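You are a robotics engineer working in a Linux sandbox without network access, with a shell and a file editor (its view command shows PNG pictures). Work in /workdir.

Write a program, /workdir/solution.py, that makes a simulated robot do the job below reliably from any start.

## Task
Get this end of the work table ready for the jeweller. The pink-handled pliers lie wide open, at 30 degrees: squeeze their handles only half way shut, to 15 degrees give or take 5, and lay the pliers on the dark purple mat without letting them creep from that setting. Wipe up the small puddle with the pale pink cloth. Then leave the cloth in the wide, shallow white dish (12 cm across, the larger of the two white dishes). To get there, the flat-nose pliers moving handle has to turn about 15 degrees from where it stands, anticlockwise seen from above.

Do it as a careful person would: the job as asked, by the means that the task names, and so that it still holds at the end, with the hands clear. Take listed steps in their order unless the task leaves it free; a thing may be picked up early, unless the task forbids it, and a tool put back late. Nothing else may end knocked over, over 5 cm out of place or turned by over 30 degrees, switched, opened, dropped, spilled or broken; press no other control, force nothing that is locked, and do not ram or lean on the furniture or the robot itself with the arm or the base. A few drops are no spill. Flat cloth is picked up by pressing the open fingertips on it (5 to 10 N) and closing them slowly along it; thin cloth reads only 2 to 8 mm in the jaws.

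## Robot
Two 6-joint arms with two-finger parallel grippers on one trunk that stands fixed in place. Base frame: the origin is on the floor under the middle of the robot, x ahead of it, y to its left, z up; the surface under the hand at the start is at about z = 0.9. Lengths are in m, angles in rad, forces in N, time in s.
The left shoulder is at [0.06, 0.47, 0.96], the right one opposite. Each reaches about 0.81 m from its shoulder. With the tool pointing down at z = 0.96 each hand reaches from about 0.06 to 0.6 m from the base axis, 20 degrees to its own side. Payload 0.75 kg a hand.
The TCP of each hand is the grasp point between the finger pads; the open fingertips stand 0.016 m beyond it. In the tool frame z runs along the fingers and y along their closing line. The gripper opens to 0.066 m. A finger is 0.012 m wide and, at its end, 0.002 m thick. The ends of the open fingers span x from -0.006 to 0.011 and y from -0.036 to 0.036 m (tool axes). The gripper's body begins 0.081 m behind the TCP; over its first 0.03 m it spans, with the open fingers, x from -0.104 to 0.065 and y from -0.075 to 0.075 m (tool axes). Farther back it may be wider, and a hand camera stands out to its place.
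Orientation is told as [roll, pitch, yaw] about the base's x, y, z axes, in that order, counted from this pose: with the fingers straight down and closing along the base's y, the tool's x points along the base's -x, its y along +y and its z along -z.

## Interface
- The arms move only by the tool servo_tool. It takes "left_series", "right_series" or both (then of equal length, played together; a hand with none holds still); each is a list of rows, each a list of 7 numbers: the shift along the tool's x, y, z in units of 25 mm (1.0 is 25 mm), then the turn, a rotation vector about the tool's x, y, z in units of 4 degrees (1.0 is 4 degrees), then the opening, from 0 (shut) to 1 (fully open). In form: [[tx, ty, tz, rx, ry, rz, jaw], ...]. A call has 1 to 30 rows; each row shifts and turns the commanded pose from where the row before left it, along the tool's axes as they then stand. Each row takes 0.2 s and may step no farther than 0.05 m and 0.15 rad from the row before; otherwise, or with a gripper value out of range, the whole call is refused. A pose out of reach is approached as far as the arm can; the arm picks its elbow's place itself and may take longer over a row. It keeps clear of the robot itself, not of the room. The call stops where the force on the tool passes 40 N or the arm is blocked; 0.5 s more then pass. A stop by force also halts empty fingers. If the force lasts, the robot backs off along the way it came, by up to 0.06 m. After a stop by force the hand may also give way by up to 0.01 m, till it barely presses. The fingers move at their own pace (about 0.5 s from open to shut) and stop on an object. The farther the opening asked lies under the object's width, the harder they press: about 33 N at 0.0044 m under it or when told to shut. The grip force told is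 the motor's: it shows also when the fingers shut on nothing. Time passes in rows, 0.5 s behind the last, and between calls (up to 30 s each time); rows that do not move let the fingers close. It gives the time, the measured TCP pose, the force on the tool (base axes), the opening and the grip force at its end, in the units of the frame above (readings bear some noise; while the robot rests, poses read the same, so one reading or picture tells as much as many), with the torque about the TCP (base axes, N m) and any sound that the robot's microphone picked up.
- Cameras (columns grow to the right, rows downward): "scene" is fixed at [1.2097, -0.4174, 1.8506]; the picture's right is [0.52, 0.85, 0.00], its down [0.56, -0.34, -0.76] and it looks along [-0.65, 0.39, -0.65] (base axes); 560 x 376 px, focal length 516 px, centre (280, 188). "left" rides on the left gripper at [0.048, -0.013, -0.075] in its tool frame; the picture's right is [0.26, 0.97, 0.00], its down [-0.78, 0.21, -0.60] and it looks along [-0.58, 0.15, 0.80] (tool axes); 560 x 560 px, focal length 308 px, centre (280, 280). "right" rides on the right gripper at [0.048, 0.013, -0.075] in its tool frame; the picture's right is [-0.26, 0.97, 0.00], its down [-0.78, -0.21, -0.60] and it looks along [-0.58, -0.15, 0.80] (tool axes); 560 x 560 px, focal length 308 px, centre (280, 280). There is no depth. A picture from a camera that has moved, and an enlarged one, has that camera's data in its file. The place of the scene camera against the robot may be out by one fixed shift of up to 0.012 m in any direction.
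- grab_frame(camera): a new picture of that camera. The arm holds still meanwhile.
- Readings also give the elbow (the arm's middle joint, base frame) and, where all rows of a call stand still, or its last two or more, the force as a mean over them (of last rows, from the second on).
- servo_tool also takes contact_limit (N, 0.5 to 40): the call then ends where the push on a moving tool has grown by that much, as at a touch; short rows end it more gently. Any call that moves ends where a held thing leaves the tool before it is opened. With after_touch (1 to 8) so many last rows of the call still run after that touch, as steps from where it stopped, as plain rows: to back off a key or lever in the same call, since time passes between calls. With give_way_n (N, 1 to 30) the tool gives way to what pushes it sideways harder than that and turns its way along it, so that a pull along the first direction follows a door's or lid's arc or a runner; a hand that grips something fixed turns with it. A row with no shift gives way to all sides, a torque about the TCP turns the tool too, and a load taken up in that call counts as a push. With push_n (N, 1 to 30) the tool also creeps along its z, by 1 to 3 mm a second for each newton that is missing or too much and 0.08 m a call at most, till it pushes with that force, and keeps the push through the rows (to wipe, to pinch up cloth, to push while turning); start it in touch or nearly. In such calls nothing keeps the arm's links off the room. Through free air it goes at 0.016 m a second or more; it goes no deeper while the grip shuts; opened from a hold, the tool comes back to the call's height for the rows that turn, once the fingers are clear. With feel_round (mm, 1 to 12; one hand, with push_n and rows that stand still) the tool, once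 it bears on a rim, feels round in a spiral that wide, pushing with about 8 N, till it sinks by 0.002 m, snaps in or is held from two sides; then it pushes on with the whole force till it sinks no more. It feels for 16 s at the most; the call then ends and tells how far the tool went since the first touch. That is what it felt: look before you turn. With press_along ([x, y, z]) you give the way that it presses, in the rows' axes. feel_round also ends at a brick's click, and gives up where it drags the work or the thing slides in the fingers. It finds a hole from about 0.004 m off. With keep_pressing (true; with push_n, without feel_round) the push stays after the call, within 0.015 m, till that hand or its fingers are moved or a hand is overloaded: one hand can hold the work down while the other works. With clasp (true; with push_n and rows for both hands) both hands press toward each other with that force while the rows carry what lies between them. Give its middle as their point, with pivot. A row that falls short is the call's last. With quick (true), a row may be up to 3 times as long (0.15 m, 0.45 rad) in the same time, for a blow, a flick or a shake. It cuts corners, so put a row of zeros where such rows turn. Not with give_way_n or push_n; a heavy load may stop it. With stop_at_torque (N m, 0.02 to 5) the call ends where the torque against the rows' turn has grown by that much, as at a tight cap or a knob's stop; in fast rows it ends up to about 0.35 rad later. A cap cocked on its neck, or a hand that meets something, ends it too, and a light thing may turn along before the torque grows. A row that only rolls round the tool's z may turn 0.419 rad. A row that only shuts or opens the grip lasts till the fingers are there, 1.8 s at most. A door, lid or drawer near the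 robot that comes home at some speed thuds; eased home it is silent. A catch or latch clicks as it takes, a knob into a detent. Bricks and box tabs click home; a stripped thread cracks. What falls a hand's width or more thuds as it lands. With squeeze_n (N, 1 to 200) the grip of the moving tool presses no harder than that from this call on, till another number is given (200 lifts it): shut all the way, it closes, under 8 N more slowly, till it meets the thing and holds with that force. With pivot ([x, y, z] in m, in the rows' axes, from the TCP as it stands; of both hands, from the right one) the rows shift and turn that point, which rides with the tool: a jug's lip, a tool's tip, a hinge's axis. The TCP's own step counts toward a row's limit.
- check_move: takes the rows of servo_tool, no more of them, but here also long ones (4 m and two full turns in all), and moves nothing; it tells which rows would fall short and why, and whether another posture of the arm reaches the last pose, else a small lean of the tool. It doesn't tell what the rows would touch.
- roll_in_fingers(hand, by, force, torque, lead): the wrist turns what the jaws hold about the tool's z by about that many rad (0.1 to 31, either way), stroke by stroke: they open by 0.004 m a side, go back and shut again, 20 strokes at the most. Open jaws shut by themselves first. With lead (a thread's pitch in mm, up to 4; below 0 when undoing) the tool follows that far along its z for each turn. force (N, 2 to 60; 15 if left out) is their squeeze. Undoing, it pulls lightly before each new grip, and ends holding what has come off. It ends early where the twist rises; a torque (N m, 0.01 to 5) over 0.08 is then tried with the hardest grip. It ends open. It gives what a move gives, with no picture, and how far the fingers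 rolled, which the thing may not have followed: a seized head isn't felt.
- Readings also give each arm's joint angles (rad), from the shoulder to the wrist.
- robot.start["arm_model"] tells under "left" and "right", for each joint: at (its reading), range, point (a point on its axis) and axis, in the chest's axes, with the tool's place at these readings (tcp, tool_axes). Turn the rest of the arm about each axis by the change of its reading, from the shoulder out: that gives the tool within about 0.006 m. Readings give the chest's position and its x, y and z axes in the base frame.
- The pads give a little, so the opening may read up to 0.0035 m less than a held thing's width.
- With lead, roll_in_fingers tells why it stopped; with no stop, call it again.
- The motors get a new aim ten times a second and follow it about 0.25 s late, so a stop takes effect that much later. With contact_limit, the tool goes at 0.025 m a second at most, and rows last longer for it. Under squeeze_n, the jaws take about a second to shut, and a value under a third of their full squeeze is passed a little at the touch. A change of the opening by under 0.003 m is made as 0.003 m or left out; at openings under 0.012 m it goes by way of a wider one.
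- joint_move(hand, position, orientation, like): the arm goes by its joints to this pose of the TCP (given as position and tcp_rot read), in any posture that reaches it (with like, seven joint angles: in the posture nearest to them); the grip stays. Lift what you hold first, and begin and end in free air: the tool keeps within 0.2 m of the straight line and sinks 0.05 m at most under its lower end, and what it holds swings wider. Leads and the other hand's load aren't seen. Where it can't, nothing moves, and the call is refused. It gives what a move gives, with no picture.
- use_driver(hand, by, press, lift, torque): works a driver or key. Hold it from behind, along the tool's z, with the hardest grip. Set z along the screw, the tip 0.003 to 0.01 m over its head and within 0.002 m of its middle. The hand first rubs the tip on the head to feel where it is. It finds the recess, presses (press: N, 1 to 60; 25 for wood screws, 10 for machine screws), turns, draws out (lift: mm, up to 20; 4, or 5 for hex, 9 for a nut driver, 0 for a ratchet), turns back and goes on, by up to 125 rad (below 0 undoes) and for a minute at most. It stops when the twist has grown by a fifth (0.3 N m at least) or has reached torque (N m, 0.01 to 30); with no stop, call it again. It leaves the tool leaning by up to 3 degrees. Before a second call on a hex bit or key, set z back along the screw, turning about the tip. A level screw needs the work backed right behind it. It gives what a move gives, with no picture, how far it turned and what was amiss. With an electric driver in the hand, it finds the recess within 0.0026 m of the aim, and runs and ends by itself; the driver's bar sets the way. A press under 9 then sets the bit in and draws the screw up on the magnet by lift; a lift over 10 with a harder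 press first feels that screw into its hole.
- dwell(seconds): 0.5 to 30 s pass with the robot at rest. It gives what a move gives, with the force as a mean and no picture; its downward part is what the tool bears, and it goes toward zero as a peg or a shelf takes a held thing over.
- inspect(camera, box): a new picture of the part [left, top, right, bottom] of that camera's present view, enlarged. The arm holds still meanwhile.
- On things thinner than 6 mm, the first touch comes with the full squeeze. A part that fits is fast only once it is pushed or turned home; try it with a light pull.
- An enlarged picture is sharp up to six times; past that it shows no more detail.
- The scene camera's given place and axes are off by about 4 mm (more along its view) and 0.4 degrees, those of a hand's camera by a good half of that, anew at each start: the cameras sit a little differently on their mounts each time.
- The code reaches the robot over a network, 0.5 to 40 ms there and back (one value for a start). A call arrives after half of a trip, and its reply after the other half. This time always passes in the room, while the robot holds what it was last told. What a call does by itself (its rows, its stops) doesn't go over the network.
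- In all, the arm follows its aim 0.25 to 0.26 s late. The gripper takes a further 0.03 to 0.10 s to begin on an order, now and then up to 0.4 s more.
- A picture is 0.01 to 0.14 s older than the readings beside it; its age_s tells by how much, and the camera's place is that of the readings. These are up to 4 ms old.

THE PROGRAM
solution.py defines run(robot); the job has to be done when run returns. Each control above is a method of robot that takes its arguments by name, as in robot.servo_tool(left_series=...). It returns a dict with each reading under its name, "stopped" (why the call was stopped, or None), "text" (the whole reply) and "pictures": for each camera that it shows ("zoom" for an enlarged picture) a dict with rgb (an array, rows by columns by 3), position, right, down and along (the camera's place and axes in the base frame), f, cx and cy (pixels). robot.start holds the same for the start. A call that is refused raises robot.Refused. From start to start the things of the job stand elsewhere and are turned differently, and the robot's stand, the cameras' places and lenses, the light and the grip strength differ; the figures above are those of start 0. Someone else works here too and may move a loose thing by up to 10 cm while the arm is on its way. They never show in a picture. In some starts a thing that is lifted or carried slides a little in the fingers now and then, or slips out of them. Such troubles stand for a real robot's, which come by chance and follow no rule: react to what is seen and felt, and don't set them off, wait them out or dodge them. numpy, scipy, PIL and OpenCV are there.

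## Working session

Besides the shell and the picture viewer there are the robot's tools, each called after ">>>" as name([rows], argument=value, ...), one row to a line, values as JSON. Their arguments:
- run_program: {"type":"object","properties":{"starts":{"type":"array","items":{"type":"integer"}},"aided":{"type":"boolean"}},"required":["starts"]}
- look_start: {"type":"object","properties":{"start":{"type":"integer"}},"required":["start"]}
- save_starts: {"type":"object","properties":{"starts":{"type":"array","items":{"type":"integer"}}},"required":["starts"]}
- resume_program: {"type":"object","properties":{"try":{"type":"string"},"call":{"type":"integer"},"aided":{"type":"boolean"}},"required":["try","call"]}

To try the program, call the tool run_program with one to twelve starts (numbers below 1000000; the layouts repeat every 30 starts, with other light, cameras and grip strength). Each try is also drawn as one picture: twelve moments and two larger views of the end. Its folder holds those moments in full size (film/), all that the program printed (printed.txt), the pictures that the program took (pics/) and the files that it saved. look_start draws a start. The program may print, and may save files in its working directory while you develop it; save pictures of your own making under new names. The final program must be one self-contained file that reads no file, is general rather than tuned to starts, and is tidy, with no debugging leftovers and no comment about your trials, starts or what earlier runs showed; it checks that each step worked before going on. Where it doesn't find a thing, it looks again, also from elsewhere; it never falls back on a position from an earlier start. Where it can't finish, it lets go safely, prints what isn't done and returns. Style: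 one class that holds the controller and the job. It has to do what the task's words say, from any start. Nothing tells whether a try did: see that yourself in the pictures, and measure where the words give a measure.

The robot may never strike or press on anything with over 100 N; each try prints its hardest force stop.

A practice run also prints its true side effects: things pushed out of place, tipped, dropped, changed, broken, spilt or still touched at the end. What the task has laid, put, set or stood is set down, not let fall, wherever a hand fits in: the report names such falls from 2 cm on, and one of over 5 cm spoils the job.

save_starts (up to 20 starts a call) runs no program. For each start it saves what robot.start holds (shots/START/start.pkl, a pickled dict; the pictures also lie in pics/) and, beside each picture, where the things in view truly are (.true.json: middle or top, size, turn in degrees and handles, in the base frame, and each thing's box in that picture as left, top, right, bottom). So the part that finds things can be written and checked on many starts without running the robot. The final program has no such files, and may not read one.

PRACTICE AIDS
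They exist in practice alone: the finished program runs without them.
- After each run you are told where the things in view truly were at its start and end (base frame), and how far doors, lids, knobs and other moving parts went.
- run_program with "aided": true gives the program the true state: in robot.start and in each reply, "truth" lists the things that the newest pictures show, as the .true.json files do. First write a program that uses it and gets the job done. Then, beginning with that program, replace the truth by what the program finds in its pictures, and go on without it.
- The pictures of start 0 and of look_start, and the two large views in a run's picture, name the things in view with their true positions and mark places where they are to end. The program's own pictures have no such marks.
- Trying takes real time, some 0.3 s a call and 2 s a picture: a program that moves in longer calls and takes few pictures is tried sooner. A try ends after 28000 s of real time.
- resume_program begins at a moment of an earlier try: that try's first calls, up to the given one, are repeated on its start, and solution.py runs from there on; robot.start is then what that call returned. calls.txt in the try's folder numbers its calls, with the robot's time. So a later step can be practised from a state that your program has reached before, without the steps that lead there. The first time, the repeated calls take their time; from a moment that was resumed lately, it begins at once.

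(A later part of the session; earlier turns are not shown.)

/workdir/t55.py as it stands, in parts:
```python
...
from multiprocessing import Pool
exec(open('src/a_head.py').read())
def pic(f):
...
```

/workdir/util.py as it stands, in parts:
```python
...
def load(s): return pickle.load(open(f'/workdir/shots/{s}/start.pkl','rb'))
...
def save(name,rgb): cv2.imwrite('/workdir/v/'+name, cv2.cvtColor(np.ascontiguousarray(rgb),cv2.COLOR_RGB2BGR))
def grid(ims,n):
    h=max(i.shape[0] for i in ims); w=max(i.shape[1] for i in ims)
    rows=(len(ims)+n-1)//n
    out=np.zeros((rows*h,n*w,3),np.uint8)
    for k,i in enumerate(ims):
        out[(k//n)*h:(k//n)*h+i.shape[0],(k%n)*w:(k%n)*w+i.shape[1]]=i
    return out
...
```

>>> run_program(starts=[1050,1051,1052,1053,1054,1055,1056,1057,1058,1059])

```text
start 1050: the program ran to its end; ended at 261 s after 172 calls; force stops 0; side effects: none; picture: runs/045_start1050/film.png
truly, at the start (base frame, m): flat-nose pliers moving handle middle [0.504, -0.031, 0.905], turned to 30.0 degrees (shut 0.0, open 30.0); flat-nose pliers middle [0.483, -0.067, 0.905], turned -37.0 degrees; bead mat top [0.323, -0.19, 0.904], turned 123.0 degrees; polishing cloth middle [0.388, 0.106, 0.901], its own corners [[0.461, 0.185, 0.902], [0.314, 0.179, 0.902], [0.316, 0.032, 0.901], [0.463, 0.039, 0.901]], 100% lying open; drip dish top [0.627, 0.277, 0.904], turned -106.0 degrees; bead mat middle [0.323, -0.19, 0.902], turned 123.0 degrees; plain ring middle [0.42, 0.23, 0.903], turned 180.0 degrees; plain ring middle [0.47, 0.23, 0.903], turned 180.0 degrees; ring reducing press ram middle [0.47, 0.41, 1.037], slid to -0.0 (shut 0.0, open 0.046); ring reducing press lever middle [0.5, 0.384, 1.203], turned to -0.0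 degrees (shut 0.0, open 65.0); drip dish middle [0.627, 0.277, 0.911], turned -106.0 degrees; glass bead middle [0.64, 0.421, 0.909], turned 174.0 degrees
truly, at the end (base frame, m): flat-nose pliers moving handle middle [0.326, -0.167, 0.909], turned to 15.5 degrees (shut 0.0, open 30.0); flat-nose pliers middle [0.31, -0.198, 0.909], turned -48.0 degrees; bead mat top [0.321, -0.191, 0.904], turned 124.0 degrees; polishing cloth middle [0.637, 0.272, 0.925], its own corners [[0.636, 0.303, 0.905], [0.586, 0.248, 0.91], [0.657, 0.28, 0.905], [0.669, 0.267, 0.905]], 26% lying open; drip dish top [0.627, 0.277, 0.904], turned -106.0 degrees; ring reducing press ram middle [0.47, 0.41, 1.037], slid to -0.0 (shut 0.0, open 0.046); ring reducing press lever middle [0.5, 0.384, 1.203], turned to -0.0 degrees (shut 0.0, open 65.0); bead mat middle [0.321, -0.191, 0.902], turned 124.0 degrees; plain ring middle [0.42, 0.23, 0.903], turned 180.0 degrees; bead sorting tray middle [0.605, 0.48, 0.91], turned 180.0 degrees; plain ring middle [0.47, 0.23, 0.903], turned 180.0 degrees
truly, parts that move: flat-nose pliers moving handle turns from 0 (shut) to 30 (open) degrees: 30 at the start, 15 to 30 on the way, 15.5 at the end; ring reducing press ram slides from 0 (shut) to 46 (open) mm: -0 at the start, -0 to -0 on the way, -0 at the end; ring reducing press lever turns from 0 (shut) to 65 (open) degrees: -0 at the start, -0 to -0 on the way, -0 at the end; composing table clasps drawer slides from 0 (shut) to 668 (open) mm: 0 at the start, 0 to 0 on the way, 0 at the end
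Done: the pliers lie half shut on the mat, the table is dry and the cloth is in the dish.

start 1051: the program ran to its end; ended at 275 s after 170 calls; force stops 0; side effects: none; picture: runs/045_start1051/film.png
truly, at the start (base frame, m): flat-nose pliers moving handle middle [0.57, -0.167, 0.905], turned to 30.0 degrees (shut 0.0, open 30.0); flat-nose pliers middle [0.534, -0.147, 0.905], turned -126.0 degrees; bead mat top [0.389, -0.212, 0.904], turned 10.0 degrees; polishing cloth middle [0.438, 0.007, 0.901], its own corners [[0.511, 0.085, 0.902], [0.364, 0.079, 0.902], [0.366, -0.068, 0.901], [0.513, -0.061, 0.901]], 100% lying open; drip dish top [0.607, 0.149, 0.904], turned 177.0 degrees; bead mat middle [0.389, -0.212, 0.902], turned 10.0 degrees; plain ring middle [0.47, 0.13, 0.903], turned -180.0 degrees; plain ring middle [0.52, 0.13, 0.903], turned -180.0 degrees; ring reducing press ram middle [0.52, 0.31, 1.037], slid to -0.0 (shut 0.0, open 0.046); drip dish middle [0.607, 0.149, 0.911], turned 177.0 degrees; ring reducing press lever middle [0.55, 0.284, 1.203], turned to -0.0 degrees (shut 0.0, open 65.0)
truly, at the end (base frame, m): flat-nose pliers moving handle middle [0.407, -0.232, 0.909], turned to 17.2 degrees (shut 0.0, open 30.0); flat-nose pliers middle [0.383, -0.205, 0.909], turned -158.0 degrees; bead mat top [0.388, -0.216, 0.904], turned 10.0 degrees; polishing cloth middle [0.614, 0.15, 0.916], its own corners [[0.606, 0.194, 0.905], [0.6, 0.148, 0.931], [0.575, 0.12, 0.905], [0.604, 0.141, 0.913]], 24% lying open; drip dish top [0.607, 0.149, 0.904], turned 177.0 degrees; ring reducing press ram middle [0.52, 0.31, 1.037], slid to -0.0 (shut 0.0, open 0.046); ring reducing press lever middle [0.55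, 0.284, 1.203], turned to -0.0 degrees (shut 0.0, open 65.0); bead mat middle [0.388, -0.216, 0.902], turned 10.0 degrees; bead sorting tray middle [0.655, 0.38, 0.91], turned 180.0 degrees
truly, parts that move: flat-nose pliers moving handle turns from 0 (shut) to 30 (open) degrees: 30 at the start, 15 to 30 on the way, 17.2 at the end; ring reducing press ram slides from 0 (shut) to 46 (open) mm: -0 at the start, -0 to -0 on the way, -0 at the end; ring reducing press lever turns from 0 (shut) to 65 (open) degrees: -0 at the start, -0 to -0 on the way, -0 at the end
Done: the pliers lie half shut on the mat, the table is dry and the cloth is in the dish.

start 1052: the program ran to its end; ended at 239 s after 150 calls; force stops 0; side effects: none; picture: runs/045_start1052/film.png
truly, at the start (base frame, m): flat-nose pliers moving handle middle [0.537, -0.062, 0.905], turned to 30.0 degrees (shut 0.0, open 30.0); flat-nose pliers middle [0.497, -0.075, 0.905], turned -78.0 degrees; bead mat top [0.307, -0.158, 0.904], turned 128.0 degrees; polishing cloth middle [0.388, 0.106, 0.901], its own corners [[0.461, 0.185, 0.902], [0.314, 0.179, 0.902], [0.316, 0.032, 0.901], [0.463, 0.039, 0.901]], 100% lying open; drip dish top [0.593, 0.232, 0.904], turned -1.0 degrees; bead mat middle [0.307, -0.158, 0.902], turned 128.0 degrees; plain ring middle [0.42, 0.23, 0.903], turned 180.0 degrees; plain ring middle [0.47, 0.23, 0.903], turned 180.0 degrees; ring reducing press ram middle [0.47, 0.41, 1.037], slid to -0.0 (shut 0.0, open 0.046); drip dish middle [0.593, 0.232, 0.911], turned -1.0 degrees; ring reducing press lever middle [0.5, 0.384, 1.203], turned to -0.0 degrees (shut 0.0, open 65.0)
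truly, at the end (base frame, m): flat-nose pliers moving handle middle [0.312, -0.132, 0.909], turned to 16.4 degrees (shut 0.0, open 30.0); flat-nose pliers middle [0.298, -0.164, 0.909], turned -42.0 degrees; bead mat top [0.307, -0.158, 0.904], turned 128.0 degrees; polishing cloth middle [0.607, 0.224, 0.921], its own corners [[0.594, 0.245, 0.905], [0.551, 0.211, 0.905], [0.631, 0.224, 0.905], [0.638, 0.25, 0.92]], 26% lying open; drip dish top [0.593, 0.232, 0.904], turned -1.0 degrees; ring reducing press ram middle [0.47, 0.41, 1.037], slid to -0.0 (shut 0.0, open 0.046); ring reducing press lever middle [0.5, 0.384, 1.203], turned to -0.0 degrees (shut 0.0, open 65.0); glass bead middle [0.57, 0.496, 0.909], turned -177.0 degrees; glass bead middle [0.57, 0.521, 0.909], turned -161.0 degrees; glass bead middle [0.571, 0.538, 0.909], turned 175.0 degrees; glass bead middle [0.571, 0.48, 0.909], turned -161.0 degrees; glass bead middle [0.571, 0.463, 0.909], turned 157.0 degrees; glass bead middle [0.57, 0.439, 0.909], turned -178.0 degrees; glass bead middle [0.571, 0.423, 0.909], turned 161.0 degrees; glass bead middle [0.589, 0.521, 0.909], turned -163.0 degrees; glass bead middle [0.59, 0.497, 0.909], turned -159.0 degrees
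truly, parts that move: flat-nose pliers moving handle turns from 0 (shut) to 30 (open) degrees: 30 at the start, 16 to 30 on the way, 16.4 at the end; ring reducing press ram slides from 0 (shut) to 46 (open) mm: -0 at the start, -0 to -0 on the way, -0 at the end; ring reducing press lever turns from 0 (shut) to 65 (open) degrees: -0 at the start, -0 to -0 on the way, -0 at the end
Done: the pliers lie half shut on the mat, the table is dry and the cloth is in the dish.

start 1053: the program ran to its end; ended at 221 s after 171 calls; force stops 0; side effects: none; picture: runs/045_start1053/film.png
truly, at the start (base frame, m): flat-nose pliers moving handle middle [0.529, -0.133, 0.905], turned to 30.0 degrees (shut 0.0, open 30.0); flat-nose pliers middle [0.495, -0.156, 0.905], turned -62.0 degrees; bead mat top [0.325, -0.293, 0.904], turned 174.0 degrees; polishing cloth middle [0.388, 0.006, 0.901], its own corners [[0.461, 0.085, 0.902], [0.314, 0.079, 0.902], [0.316, -0.068, 0.901], [0.463, -0.061, 0.901]], 100% lying open; drip dish top [0.581, 0.148, 0.904], turned 158.0 degrees; plain ring middle [0.42, 0.13, 0.903], turned 180.0 degrees; bead mat middle [0.325, -0.293, 0.902], turned 174.0 degrees; plain ring middle [0.47, 0.13, 0.903], turned 180.0 degrees; ring reducing press ram middle [0.47, 0.31, 1.037], slid to -0.0 (shut 0.0, open 0.046); ring reducing press lever middle [0.5, 0.284, 1.203], turned to -0.0 degrees (shut 0.0, open 65.0); drip dish middle [0.581, 0.148, 0.911], turned 158.0 degrees; glass bead middle [0.622, 0.322, 0.909], turned 171.0 degrees
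truly, at the end (base frame, m): flat-nose pliers moving handle middle [0.529, -0.133, 0.905], turned to 30.0 degrees (shut 0.0, open 30.0); flat-nose pliers middle [0.495, -0.156, 0.905], turned -62.0 degrees; bead mat top [0.325, -0.293, 0.904], turned 174.0 degrees; polishing cloth middle [0.388, 0.006, 0.901], its own corners [[0.461, 0.085, 0.901], [0.314, 0.079, 0.902], [0.316, -0.068, 0.901], [0.463, -0.061, 0.901]], 100% lying open; drip dish top [0.581, 0.148, 0.904], turned 158.0 degrees; bead mat middle [0.325, -0.293, 0.902], turned 174.0 degrees; ring reducing press ram middle [0.47, 0.31, 1.037], slid to -0.0 (shut 0.0, open 0.046); plain ring middle [0.47, 0.13, 0.903], turned 180.0 degrees; plain ring middle [0.42, 0.13, 0.903], turned 180.0 degrees; chasing hammer middle [0.75, -0.02, 0.914], turned -176.0 degrees; ring reducing press lever middle [0.5, 0.284, 1.203], turned to -0.0 degrees (shut 0.0, open 65.0); drip dish middle [0.581, 0.148, 0.911], turned 158.0 degrees; composing table clasps drawer middle [0.6, -0.049, 0.736], slid to 0.0 (shut 0.0, open 0.668); glass bead middle [0.57, 0.455, 0.909], turned -175.0 degrees; glass bead middle [0.571, 0.438, 0.909], turned 175.0 degrees; glass bead middle [0.589, 0.454, 0.909], turned 163.0 degrees
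truly, parts that move: flat-nose pliers moving handle turns from 0 (shut) to 30 (open) degrees: 30 at the start, 30 to 30 on the way, 30 at the end; ring reducing press ram slides from 0 (shut) to 46 (open) mm: -0 at the start, -0 to -0 on the way, -0 at the end; ring reducing press lever turns from 0 (shut) to 65 (open) degrees: -0 at the start, -0 to -0 on the way, -0 at the end; composing table clasps drawer slides from 0 (shut) to 668 (open) mm: 0 at the start, 0 to 0 on the way, 0 at the end
Stopped: the pliers could not be brought half shut onto the mat. Not done: laying the pliers half shut on the mat; wiping up the puddle; leaving the cloth in the dish; making sure that the pliers still lie half shut on the mat.

start 1054: the program ran to its end; ended at 266 s after 156 calls; force stops 0; side effects: none; picture: runs/045_start1054/film.png
truly, at the start (base frame, m): flat-nose pliers moving handle middle [0.543, -0.238, 0.905], turned to 30.0 degrees (shut 0.0, open 30.0); flat-nose pliers middle [0.504, -0.222, 0.905], turned -119.0 degrees; bead mat top [0.36, -0.264, 0.904], turned 7.0 degrees; polishing cloth middle [0.388, -0.044, 0.901], its own corners [[0.461, 0.035, 0.902], [0.314, 0.029, 0.902], [0.316, -0.118, 0.901], [0.463, -0.111, 0.901]], 100% lying open; drip dish top [0.565, 0.126, 0.904], turned 176.0 degrees; bead mat middle [0.36, -0.264, 0.902], turned 7.0 degrees; plain ring middle [0.42, 0.08, 0.903], turned 180.0 degrees; plain ring middle [0.47, 0.08, 0.903], turned 180.0 degrees; ring reducing press ram middle [0.47, 0.26, 1.037], slid to -0.0 (shut 0.0, open 0.046); ring reducing press lever middle [0.5, 0.234, 1.203], turned to -0.0 degrees (shut 0.0, open 65.0); drip dish middle [0.565, 0.126, 0.911], turned 176.0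 degrees; glass bead middle [0.571, 0.273, 0.909], turned 161.0 degrees; glass bead middle [0.57, 0.289, 0.909], turned -178.0 degrees; glass bead middle [0.589, 0.271, 0.909], turned 176.0 degrees; glass bead middle [0.59, 0.288, 0.909], turned 156.0 degrees; glass bead middle [0.571, 0.313, 0.909], turned 157.0 degrees
truly, at the end (base frame, m): flat-nose pliers moving handle middle [0.376, -0.282, 0.909], turned to 15.3 degrees (shut 0.0, open 30.0); flat-nose pliers middle [0.355, -0.254, 0.909], turned -163.0 degrees; bead mat top [0.358, -0.267, 0.904], turned 7.0 degrees; polishing cloth middle [0.572, 0.124, 0.918], its own corners [[0.602, 0.132, 0.912], [0.564, 0.129, 0.905], [0.549, 0.085, 0.905], [0.558, 0.131, 0.912]], 23% lying open; drip dish top [0.565, 0.126, 0.904], turned 176.0 degrees; ring reducing press ram middle [0.47, 0.26, 1.037], slid to -0.0 (shut 0.0, open 0.046); bead mat middle [0.358, -0.267, 0.902], turned 7.0 degrees; ring reducing press lever middle [0.5, 0.234, 1.203], turned to -0.0 degrees (shut 0.0, open 65.0); glass bead middle [0.57, 0.346, 0.909], turned -177.0 degrees; glass bead middle [0.571, 0.33, 0.909], turned -161.0 degrees; glass bead middle [0.571, 0.313, 0.909], turned 157.0 degrees; glass bead middle [0.589, 0.33, 0.909], turned 174.0 degrees; glass bead middle [0.57, 0.289, 0.909], turned -178.0 degrees; bead sorting tray middle [0.605, 0.33, 0.91], turned 180.0 degrees; glass bead middle [0.571, 0.273, 0.909], turned 161.0 degrees; glass bead middle [0.59, 0.288, 0.909], turned 156.0 degrees
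truly, parts that move: flat-nose pliers moving handle turns from 0 (shut) to 30 (open) degrees: 30 at the start, -0 to 30 on the way, 15.3 at the end; ring reducing press ram slides from 0 (shut) to 46 (open) mm: -0 at the start, -0 to -0 on the way, -0 at the end; ring reducing press lever turns from 0 (shut) to 65 (open) degrees: -0 at the start, -0 to -0 on the way, -0 at the end
Done: the pliers lie half shut on the mat, the table is dry and the cloth is in the dish.

start 1055: the program ran to its end; ended at 284 s after 176 calls; force stops 0; side effects: none; picture: runs/045_start1055/film.png
truly, at the start (base frame, m): flat-nose pliers moving handle middle [0.532, -0.159, 0.905], turned to 30.0 degrees (shut 0.0, open 30.0); flat-nose pliers middle [0.491, -0.164, 0.905], turned -90.0 degrees; bead mat top [0.345, -0.273, 0.904], turned 176.0 degrees; polishing cloth middle [0.388, 0.007, 0.901], its own corners [[0.461, 0.085, 0.902], [0.314, 0.079, 0.902], [0.316, -0.068, 0.901], [0.463, -0.061, 0.901]], 100% lying open; drip dish top [0.612, 0.122, 0.904], turned -82.0 degrees; plain ring middle [0.42, 0.13, 0.903], turned -180.0 degrees; bead mat middle [0.345, -0.273, 0.902], turned 176.0 degrees; plain ring middle [0.47, 0.13, 0.903], turned -180.0 degrees; ring reducing press ram middle [0.47, 0.31, 1.037], slid to -0.0 (shut 0.0, open 0.046); ring reducing press lever middle [0.5, 0.284, 1.203], turned to -0.0 degrees (shut 0.0, open 65.0); drip dish middle [0.612, 0.122, 0.911], turned -82.0 degrees; glass bead middle [0.571, 0.323, 0.909], turned 161.0 degrees; glass bead middle [0.57, 0.339, 0.909], turned -178.0 degrees; glass bead middle [0.589, 0.322, 0.909], turned 176.0 degrees; glass bead middle [0.59, 0.338, 0.909], turned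 156.0 degrees; glass bead middle [0.571, 0.364, 0.909], turned 157.0 degrees
truly, at the end (base frame, m): flat-nose pliers moving handle middle [0.33, -0.254, 0.909], turned to 17.4 degrees (shut 0.0, open 30.0); flat-nose pliers middle [0.343, -0.287, 0.909], turned 4.0 degrees; bead mat top [0.345, -0.273, 0.904], turned 176.0 degrees; polishing cloth middle [0.599, 0.12, 0.919], its own corners [[0.603, 0.138, 0.908], [0.574, 0.096, 0.907], [0.678, 0.12, 0.922], [0.609, 0.129, 0.905]], 29% lying open; drip dish top [0.612, 0.122, 0.904], turned -82.0 degrees; ring reducing press ram middle [0.47, 0.31, 1.037], slid to -0.0 (shut 0.0, open 0.046); bead mat middle [0.345, -0.273, 0.902], turned 176.0 degrees; ring reducing press lever middle [0.5, 0.284, 1.203], turned to -0.0 degrees (shut 0.0, open 65.0); glass bead middle [0.57, 0.455, 0.909], turned -175.0 degrees; glass bead middle [0.571, 0.439, 0.909], turned 175.0 degrees; glass bead middle [0.57, 0.421, 0.909], turned -161.0 degrees; glass bead middle [0.57, 0.396, 0.909], turned -177.0 degrees; glass bead middle [0.589, 0.455, 0.909], turned 163.0 degrees; glass bead middle [0.57, 0.381, 0.909], turned -161.0 degrees; glass bead middle [0.59, 0.437, 0.909], turned 166.0 degrees; glass bead middle [0.589, 0.422, 0.909], turned -163.0 degrees
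truly, parts that move: flat-nose pliers moving handle turns from 0 (shut) to 30 (open) degrees: 30 at the start, 15.9 to 30 on the way, 17.4 at the end; ring reducing press ram slides from 0 (shut) to 46 (open) mm: -0 at the start, -0 to -0 on the way, -0 at the end; ring reducing press lever turns from 0 (shut) to 65 (open) degrees: -0 at the start, -0 to -0 on the way, -0 at the end
Done: the pliers lie half shut on the mat, the table is dry and the cloth is in the dish.

start 1056: the program ran to its end; ended at 267 s after 184 calls; force stops 0; side effects: none; picture: runs/045_start1056/film.png
truly, at the start (base frame, m): flat-nose pliers moving handle middle [0.502, -0.123, 0.905], turned to 30.0 degrees (shut 0.0, open 30.0); flat-nose pliers middle [0.491, -0.163, 0.905], turned -23.0 degrees; bead mat top [0.305, -0.284, 0.904], turned 4.0 degrees; polishing cloth middle [0.388, 0.006, 0.901], its own corners [[0.461, 0.085, 0.902], [0.314, 0.079, 0.902], [0.316, -0.068, 0.901], [0.463, -0.061, 0.901]], 100% lying open; drip dish top [0.622, 0.138, 0.904], turned -17.0 degrees; bead mat middle [0.305, -0.284, 0.902], turned 4.0 degrees; plain ring middle [0.42, 0.13, 0.903], turned 180.0 degrees; plain ring middle [0.47, 0.13, 0.903], turned 180.0 degrees; ring reducing press ram middle [0.47, 0.31, 1.037], slid to -0.0 (shut 0.0, open 0.046); ring reducing press lever middle [0.5, 0.284, 1.203], turned to -0.0 degrees (shut 0.0, open 65.0); drip dish middle [0.622, 0.138, 0.911], turned -17.0 degrees
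truly, at the end (base frame, m): flat-nose pliers moving handle middle [0.286, -0.266, 0.909], turned to 15.8 degrees (shut 0.0, open 30.0); flat-nose pliers middle [0.305, -0.296, 0.909], turned 12.0 degrees; bead mat top [0.305, -0.284, 0.904], turned 4.0 degrees; polishing cloth middle [0.62, 0.127, 0.918], its own corners [[0.65, 0.127, 0.906], [0.587, 0.134, 0.905], [0.59, 0.108, 0.905], [0.613, 0.125, 0.905]], 25% lying open; drip dish top [0.622, 0.138, 0.904], turned -17.0 degrees; ring reducing press ram middle [0.47, 0.31, 1.037], slid to -0.0 (shut 0.0, open 0.046); bead mat middle [0.305, -0.284, 0.902], turned 4.0 degrees; ring reducing press lever middle [0.5, 0.284, 1.203], turned to -0.0 degrees (shut 0.0, open 65.0); bead sorting tray middle [0.605, 0.38, 0.91], turned 180.0 degrees
truly, parts that move: flat-nose pliers moving handle turns from 0 (shut) to 30 (open) degrees: 30 at the start, 14.8 to 30 on the way, 15.8 at the end; ring reducing press ram slides from 0 (shut) to 46 (open) mm: -0 at the start, -0 to -0 on the way, -0 at the end; ring reducing press lever turns from 0 (shut) to 65 (open) degrees: -0 at the start, -0 to -0 on the way, -0 at the end; composing table clasps drawer slides from 0 (shut) to 668 (open) mm: 0 at the start, 0 to 0 on the way, 0 at the end; composing table chains drawer slides from 0 (shut) to 668 (open) mm: 0 at the start, 0 to 0 on the way, 0 at the end
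Done: the pliers lie half shut on the mat, the table is dry and the cloth is in the dish.

start 1057: the program ran to its end; ended at 256 s after 169 calls; force stops 0; side effects: none; picture: runs/045_start1057/film.png
truly, at the start (base frame, m): flat-nose pliers moving handle middle [0.501, -0.178, 0.905], turned to 30.0 degrees (shut 0.0, open 30.0); flat-nose pliers middle [0.491, -0.219, 0.905], turned -21.0 degrees; bead mat top [0.31, -0.317, 0.904], turned 58.0 degrees; polishing cloth middle [0.388, -0.043, 0.901], its own corners [[0.461, 0.035, 0.902], [0.314, 0.029, 0.902], [0.316, -0.118, 0.901], [0.463, -0.111, 0.901]], 100% lying open; drip dish top [0.557, 0.101, 0.904], turned 97.0 degrees; bead mat middle [0.31, -0.317, 0.902], turned 58.0 degrees; ring reducing press ram middle [0.47, 0.26, 1.037], slid to -0.0 (shut 0.0, open 0.046); ring reducing press lever middle [0.5, 0.234, 1.203], turned to -0.0 degrees (shut 0.0, open 65.0); glass bead middle [0.57, 0.405, 0.909], turned -175.0 degrees; glass bead middle [0.571, 0.389, 0.909], turned 175.0 degrees; glass bead middle [0.57, 0.371, 0.909], turned -161.0 degrees; glass bead middle [0.589, 0.405, 0.909], turned 163.0 degrees; glass bead middle [0.59, 0.387, 0.909], turned 166.0 degrees; glass bead middle [0.57, 0.346, 0.909], turned -177.0 degrees; glass bead middle [0.589, 0.372, 0.909], turned -163.0 degrees; glass bead middle [0.57, 0.331, 0.909], turned -161.0 degrees
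truly, at the end (base frame, m): flat-nose pliers moving handle middle [0.286, -0.323, 0.909], turned to 15.5 degrees (shut 0.0, open 30.0); flat-nose pliers middle [0.321, -0.326, 0.909], turned 66.0 degrees; bead mat top [0.311, -0.319, 0.904], turned 58.0 degrees; polishing cloth middle [0.566, 0.1, 0.92], its own corners [[0.592, 0.112, 0.905], [0.534, 0.098, 0.906], [0.539, 0.06, 0.906], [0.574, 0.095, 0.905]], 26% lying open; drip dish top [0.557, 0.101, 0.904], turned 97.0 degrees; bead mat middle [0.311, -0.319, 0.902], turned 58.0 degrees; ring reducing press ram middle [0.47, 0.26, 1.037], slid to -0.0 (shut 0.0, open 0.046); glass bead middle [0.57, 0.405, 0.909], turned -175.0 degrees; ring reducing press lever middle [0.5, 0.234, 1.203], turned to -0.0 degrees (shut 0.0, open 65.0); glass bead middle [0.571, 0.389, 0.909], turned 175.0 degrees; glass bead middle [0.57, 0.371, 0.909], turned -161.0 degrees; glass bead middle [0.57, 0.346, 0.909], turned -177.0 degrees; glass bead middle [0.59, 0.387, 0.909], turned 166.0 degrees; glass bead middle [0.589, 0.372, 0.909], turned -163.0 degrees; glass bead middle [0.57, 0.331, 0.909], turned -161.0 degrees; glass bead middle [0.59, 0.348, 0.909], turned -159.0 degrees
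truly, parts that move: flat-nose pliers moving handle turns from 0 (shut) to 30 (open) degrees: 30 at the start, 14.9 to 30 on the way, 15.5 at the end; ring reducing press ram slides from 0 (shut) to 46 (open) mm: -0 at the start, -0 to -0 on the way, -0 at the end; ring reducing press lever turns from 0 (shut) to 65 (open) degrees: -0 at the start, -0 to -0 on the way, -0 at the end
Done: the pliers lie half shut on the mat, the table is dry and the cloth is in the dish.

start 1058: the program ran to its end; ended at 261 s after 159 calls; force stops 0; side effects: none; picture: runs/045_start1058/film.png
truly, at the start (base frame, m): flat-nose pliers moving handle middle [0.529, -0.136, 0.905], turned to 30.0 degrees (shut 0.0, open 30.0); flat-nose pliers middle [0.498, -0.164, 0.905], turned -55.0 degrees; bead mat top [0.332, -0.229, 0.904], turned 81.0 degrees; polishing cloth middle [0.388, 0.006, 0.901], its own corners [[0.461, 0.085, 0.902], [0.314, 0.079, 0.902], [0.316, -0.068, 0.901], [0.463, -0.061, 0.901]], 100% lying open; drip dish top [0.575, 0.215, 0.904], turned 179.0 degrees; plain ring middle [0.42, 0.13, 0.903], turned 180.0 degrees; plain ring middle [0.47, 0.13, 0.903], turned 180.0 degrees; ring reducing press ram middle [0.47, 0.31, 1.037], slid to -0.0 (shut 0.0, open 0.046); ring reducing press lever middle [0.5, 0.284, 1.203], turned to -0.0 degrees (shut 0.0, open 65.0); bead mat middle [0.332, -0.229, 0.902], turned 81.0 degrees; drip dish middle [0.575, 0.215, 0.911], turned 179.0 degrees; glass bead middle [0.571, 0.323, 0.909], turned 161.0 degrees; glass bead middle [0.57, 0.339, 0.909], turned -178.0 degrees; glass bead middle [0.589, 0.321, 0.909], turned 176.0 degrees; glass bead middle [0.59, 0.338, 0.909], turned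 156.0 degrees; glass bead middle [0.571, 0.363, 0.909], turned 157.0 degrees
truly, at the end (base frame, m): flat-nose pliers moving handle middle [0.35, -0.217, 0.909], turned to 16.8 degrees (shut 0.0, open 30.0); flat-nose pliers middle [0.317, -0.228, 0.909], turned -90.0 degrees; bead mat top [0.329, -0.23, 0.904], turned 81.0 degrees; polishing cloth middle [0.591, 0.213, 0.918], its own corners [[0.565, 0.184, 0.905], [0.563, 0.183, 0.911], [0.608, 0.208, 0.905], [0.593, 0.229, 0.909]], 29% lying open; drip dish top [0.575, 0.215, 0.904], turned 179.0 degrees; ring reducing press ram middle [0.47, 0.31, 1.037], slid to -0.0 (shut 0.0, open 0.046); ring reducing press lever middle [0.5, 0.284, 1.203], turned to -0.0 degrees (shut 0.0, open 65.0); bead mat middle [0.329, -0.23, 0.902], turned 81.0 degrees; glass bead middle [0.57, 0.396, 0.909], turned -177.0 degrees; glass bead middle [0.571, 0.38, 0.909], turned -161.0 degrees; glass bead middle [0.571, 0.363, 0.909], turned 157.0 degrees; glass bead middle [0.589, 0.38, 0.909], turned 174.0 degrees; glass bead middle [0.57, 0.339, 0.909], turned -178.0 degrees; glass bead middle [0.571, 0.323, 0.909], turned 161.0 degrees; bead sorting tray middle [0.605, 0.38, 0.91], turned 180.0 degrees; glass bead middle [0.59, 0.338, 0.909], turned 156.0 degrees
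truly, parts that move: flat-nose pliers moving handle turns from 0 (shut) to 30 (open) degrees: 30 at the start, 14.9 to 30 on the way, 16.8 at the end; ring reducing press ram slides from 0 (shut) to 46 (open) mm: -0 at the start, -0 to -0 on the way, -0 at the end; ring reducing press lever turns from 0 (shut) to 65 (open) degrees: -0 at the start, -0 to -0 on the way, -0 at the end
Done: the pliers lie half shut on the mat, the table is dry and the cloth is in the dish.

start 1059: the program ran to its end; ended at 323 s after 244 calls; force stops 0; side effects: none; picture: runs/045_start1059/film.png
truly, at the start (base frame, m): flat-nose pliers moving handle middle [0.599, -0.179, 0.905], turned to 30.0 degrees (shut 0.0, open 30.0); flat-nose pliers middle [0.56, -0.164, 0.905], turned -117.0 degrees; bead mat top [0.357, -0.294, 0.904], turned -5.0 degrees; polishing cloth middle [0.438, 0.007, 0.901], its own corners [[0.511, 0.085, 0.902], [0.364, 0.079, 0.902], [0.366, -0.068, 0.901], [0.513, -0.061, 0.901]], 100% lying open; drip dish top [0.641, 0.16, 0.904], turned 45.0 degrees; bead mat middle [0.357, -0.294, 0.902], turned -5.0 degrees; plain ring middle [0.47, 0.13, 0.903], turned -180.0 degrees; plain ring middle [0.52, 0.13, 0.903], turned -180.0 degrees; ring reducing press ram middle [0.52, 0.31, 1.037], slid to -0.0 (shut 0.0, open 0.046); ring reducing press lever middle [0.55, 0.284, 1.203], turned to -0.0 degrees (shut 0.0, open 65.0); drip dish middle [0.641, 0.16, 0.911], turned 45.0 degrees
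truly, at the end (base frame, m): flat-nose pliers moving handle middle [0.34, -0.272, 0.909], turned to 13.1 degrees (shut 0.0, open 30.0); flat-nose pliers middle [0.356, -0.303, 0.909], turned 5.0 degrees; bead mat top [0.357, -0.291, 0.904], turned -5.0 degrees; polishing cloth middle [0.653, 0.152, 0.924], its own corners [[0.616, 0.142, 0.91], [0.654, 0.157, 0.905], [0.654, 0.148, 0.905], [0.668, 0.157, 0.905]], 19% lying open; drip dish top [0.641, 0.16, 0.904], turned 45.0 degrees; bead mat middle [0.357, -0.291, 0.902], turned -5.0 degrees; ring reducing press ram middle [0.52, 0.31, 1.037], slid to -0.0 (shut 0.0, open 0.046); ring reducing press lever middle [0.55, 0.284, 1.203], turned to -0.0 degrees (shut 0.0, open 65.0); glass bead middle [0.62, 0.455, 0.909], turned -175.0 degrees; glass bead middle [0.621, 0.439, 0.909], turned 175.0 degrees; glass bead middle [0.62, 0.421, 0.909], turned -161.0 degrees; glass bead middle [0.62, 0.396, 0.909], turned -177.0 degrees; glass bead middle [0.639, 0.455, 0.909], turned 163.0 degrees; glass bead middle [0.62, 0.381, 0.909], turned -161.0 degrees; glass bead middle [0.64, 0.437, 0.909], turned 166.0 degrees; glass bead middle [0.639, 0.422, 0.909], turned -163.0 degrees
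truly, parts that move: flat-nose pliers moving handle turns from 0 (shut) to 30 (open) degrees: 30 at the start, 13.1 to 30 on the way, 13.1 at the end; ring reducing press ram slides from 0 (shut) to 46 (open) mm: -0 at the start, -0 to -0 on the way, -0 at the end; ring reducing press lever turns from 0 (shut) to 65 (open) degrees: -0 at the start, -0 to -0 on the way, -0 at the end
Done: the pliers lie half shut on the mat, the table is dry and the cloth is in the dish.
```

```bash
cd /workdir && cat > t60.py <<'E'
import glob,sys,cv2,json,numpy as np,util
exec(open('src/a_head.py').read())
def pic(f):
    p=json.load(open(f[:-3]+'json')); p={k:(np.array(v) if isinstance(v,list) else v) for k,v in p.items()}
    p['rgb']=cv2.cvtColor(cv2.imread(f),cv2.COLOR_BGR2RGB); return p
ims=[]
d,a,b=sys.argv[1].split(':'); fs=sorted(glob.glob(f'runs/{d}/pics/*.png'))
for f in fs[int(a):int(b)]:
    P=pic(f); s=300/max(P['rgb'].shape[:2])
    p=cv2.resize(P['rgb'],None,fx=s,fy=s,interpolation=cv2.INTER_AREA).copy()
    cv2.putText(p,f.split('/')[-1][:-4],(4,18),0,0.55,(255,0,0),2); ims.append(p)
util.save(sys.argv[2],util.grid(ims,5))
E
python3 t60.py 045_start1053:3:23 a.png; sed -n 1,50p runs/045_start1053/calls.txt | awk '{printf "%s:%s ", $1,$4}'; echo; sed -n 252,385p solution.py
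```

```text
1:servo_tool 2:servo_tool 3:servo_tool 4:servo_tool 5:servo_tool 6:servo_tool 7:grab_frame 8:inspect 9:servo_tool 10:grab_frame 11:inspect 12:servo_tool 13:grab_frame 14:grab_frame 15:servo_tool 16:servo_tool 17:grab_frame 18:inspect 19:servo_tool 20:servo_tool 21:grab_frame 22:inspect 23:inspect 24:inspect 25:servo_tool 26:servo_tool 27:grab_frame 28:inspect 29:servo_tool 30:servo_tool 31:grab_frame 32:inspect 33:inspect 34:inspect 35:servo_tool 36:servo_tool 37:grab_frame 38:inspect 39:servo_tool 40:servo_tool 41:grab_frame 42:inspect 43:inspect 44:inspect 45:servo_tool 46:servo_tool 47:grab_frame 48:inspect 49:servo_tool 50:servo_tool 
def pinkness(image):
    """Red over green, as on the grips; red things with no blue in them don't count."""
    r, g, b = cv2.split(image)
    return np.where(b > 0.9 * g, r - g, np.minimum(r - g, 35))


def find_pliers(view, base=TABLE, guess=None):
    """The pliers in a view, or None: their pose (x, y, z, bearing of the grips, opening), how much farther off
    they are by their size than the view's pose says, how well they fit and what share of them shows."""
    z = base + PLIERS_HALF_HEIGHT
    if guess is None:
        cell, half = 0.002, 50
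        grid = plane_grid(view['area'], cell, z)
        image, seen = from_above(view, grid)
        pink = np.clip((pinkness(image) - 50) / 30, 0, 1)
        evidence = np.pad((pink - 0.3) * seen, half).astype(np.float32)
        best = 25
        for opening in np.radians([0, 10, 20, 30]):
            for angle in np.radians(np.arange(0, 360, 8)):
                shape = np.zeros((2 * half + 1,) * 2, np.float32)
                for line in grip_lines(np.array([0, 0, 0, angle, opening])):
                    cv2.polylines(shape, [np.round(line[:, 1::-1] / cell + half).astype(np.int32)], False, 1, 3)
                _, score, _, (j, i) = cv2.minMaxLoc(cv2.matchTemplate(evidence, shape, cv2.TM_CCORR))
                if score > best:
                    best, guess = score, np.r_[grid[i, j], angle, opening]
        if guess is None:
            return None
    pink = pinkness(view['image'])
    covered = outline(view, grip_solids(guess), np.zeros(2), pink.shape) > 0.5
    if covered.sum() < 20:
        return None
    level = max(np.percentile(pink[grow(covered, 4)], 90), 70)
    cover = np.clip((pink - (level + 30) / 2) / (0.6 * (level - 30)) + 0.5, 0, 1)
    sight = guess[:3] - view['position']
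    per_mm = view['f'] / np.linalg.norm(sight) / 1000

    def pliers_of(state):
        return np.r_[view['position'] + (at_height(state, z) - view['position']) * state[2], state[3:]]

    state, seen = np.r_[guess[:2], 1.0, guess[3:]], view['hidden'] == 0
    for blurs in ([max(1.0, 3 * per_mm), max(0.8, 1.5 * per_mm)], [max(0.7, 0.7 * per_mm)]):
        state, overlap = fit_outline(view, cover, seen, lambda s: grip_solids(pliers_of(s)), state,
                                     np.array([0.006, 0.006, 0.04, 0.15, 0.15]), blurs)
        # Seen from the jaws' side, the steel shanks hide the near ends of the grips.
        if (pliers_of(state)[:3] - view['position']) @ heading(state[3]) > 0:
            seen = seen & (outline(view, shank_solids(pliers_of(state)), np.zeros(2), pink.shape) < 0.5)
    pixels = project(view, np.vstack([np.linspace(line[:-1], line[1:], 5).reshape(-1, 3)
                                      for line in grip_lines(pliers_of(state))]))[0]
    shown = ndimage.map_coordinates((view['hidden'] == 0).astype(float), pixels.T[::-1], order=0).reshape(2, -1)
    if overlap < 0.62 or shown.mean(1).min() < 0.2 or not -0.12 < state[4] < 0.65 or abs(state[2] - 1) > 0.2:
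        return None
    return {'pose': np.r_[state[:2], z, state[3:]], 'scale': state[2], 'overlap': overlap, 'shown': shown.mean()}


def shifted(view, rotation, shift):
    return dict(view, axes=turn(rotation) @ view['axes'], position=view['position'] + shift)


def match_to_map(view, scene_views, search, heaped):
    """Correct a hand camera's pose so that its picture lies on the scene camera's; gives it and the likeness.
    Pliers and mat are laid at their own height. A heaped cloth is left out, as it looks different from each side."""
    def flat(source):
        image, seen = from_above(source, grid)
        upper = from_above(source, grid + PLIERS_HALF_HEIGHT * UP)[0]
        tops = grip_or_mat_colour(upper)
        seen &= tops | ~grip_or_mat_colour(image)
        image[tops] = upper[tops]
        return image, seen & ~grow(cloth_colour(image) & heaped, int(0.008 / cell))

    prior = view
    height = view['position'][2] - TABLE
    middle = view['position'] + at_height(view['axes'][:, 2], 0) * height * 0.8
    total, likeness = np.zeros(6), 0.0
    finest = float(np.clip(height / 130, 0.0011, 0.002))
    for cell, rounds in ((0.004, 7), ((0.004 * finest) ** 0.5, 5), (finest, 4)):
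        grid = plane_grid(around(middle, 1.15 * height + search), cell, TABLE)
        chart, charted = np.zeros(grid.shape, np.float32), np.zeros(grid.shape[:2], bool)
        for scene in scene_views:
            image, seen = flat(scene)
            chart[seen] = image[seen]
            charted |= seen
        charted &= grow(chart[..., 0] - chart[..., 2] > 45, int(0.02 / cell))
        known = pattern(chart, charted)
        known_slopes = np.gradient(known, cell, axis=(0, 1))
        smooth = dict(view, image=blur(view['image'], 0.35 * cell * view['f'] / height))
        if cell == 0.004:
            span = int(search / cell)
            scores = cv2.matchTemplate(np.pad(known, ((span, span), (span, span), (0, 0))),
                                       pattern(*flat(smooth)), cv2.TM_CCORR)
            total[3:5] = (np.array(np.unravel_index(scores.argmax(), scores.shape)) - span) * cell
        for _ in range(rounds):
            smooth = shifted(dict(prior, image=smooth['image']), total[:3], total[3:])
            image, seen = flat(smooth)
            both = grow(seen & charted, -3)
            if both.sum() < 200:
                return prior, 0.0
            own = pattern(image, seen)
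            agree, own_power, known_power = cv2.split(blur(
                cv2.merge([(own * known).sum(2), (own ** 2).sum(2), (known ** 2).sum(2)]), 7, both))
            likeness = np.clip(agree / np.sqrt(own_power * known_power + 1e-6), 0, 1)[both]
            rays = grid[both] - smooth['position']
            weight = likeness * unit(rays)[:, 2] ** 2
            # How a seen point slides on the table as the camera turns and shifts.
            moves = np.stack([np.cross(axis, rays) for axis in np.eye(3)]
                             + [np.broadcast_to(axis, rays.shape) for axis in np.eye(3)], -1)
            slides = moves[:, :2] - (rays[:, :2] / rays[:, 2:])[..., None] * moves[:, 2:]
            own_slopes = np.gradient(own, cell, axis=(0, 1))
            slopes = np.stack([(a + b)[both] / 2 for a, b in zip(own_slopes, known_slopes)], -1)
            jacobian = ((slopes @ slides) * weight[:, None, None]).reshape(-1, 6)
            miss = ((own - known)[both] * weight[:, None]).ravel()
            pull = np.array([300.0] * 3 + [3000.0] * 3)
            total += 1.3 * np.linalg.solve(jacobian.T @ jacobian + np.diag(pull), jacobian.T @ miss - pull * total)
    return shifted(prior, total[:3], total[3:]), float(np.average(likeness, weights=unit(rays)[:, 2] ** 4))


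def mount_error(view, width):
    """How far a hand's camera (posed in the tool's frame) is from its given place, told by the open fingertips."""
    rows, columns = np.nonzero(view['image'].max(2) < 95)
    dark = np.c_[columns, rows]
    slopes, misses = [], []
    for side in (-1, 1):
        tip = np.array([0.008, side * (width / 2 + 0.0013), 0.015])
        expected = project(view, tip)[0]
        slope = (project(view, tip + 0.001 * np.eye(3))[0] - expected).T
        near = dark[np.linalg.norm(dark - expected, axis=1) < 30]
        if len(near) < 100:
            return None
        found = near[np.argsort(near @ slope @ [1, 0, 1])[-20:]].mean(0)
        if np.linalg.norm(found - expected) > 22:
            return None
        slopes.append(slope)
        misses.append(found - expected)
    return -np.linalg.lstsq(np.vstack(slopes), np.concatenate(misses), rcond=None)[0] / 1000
```

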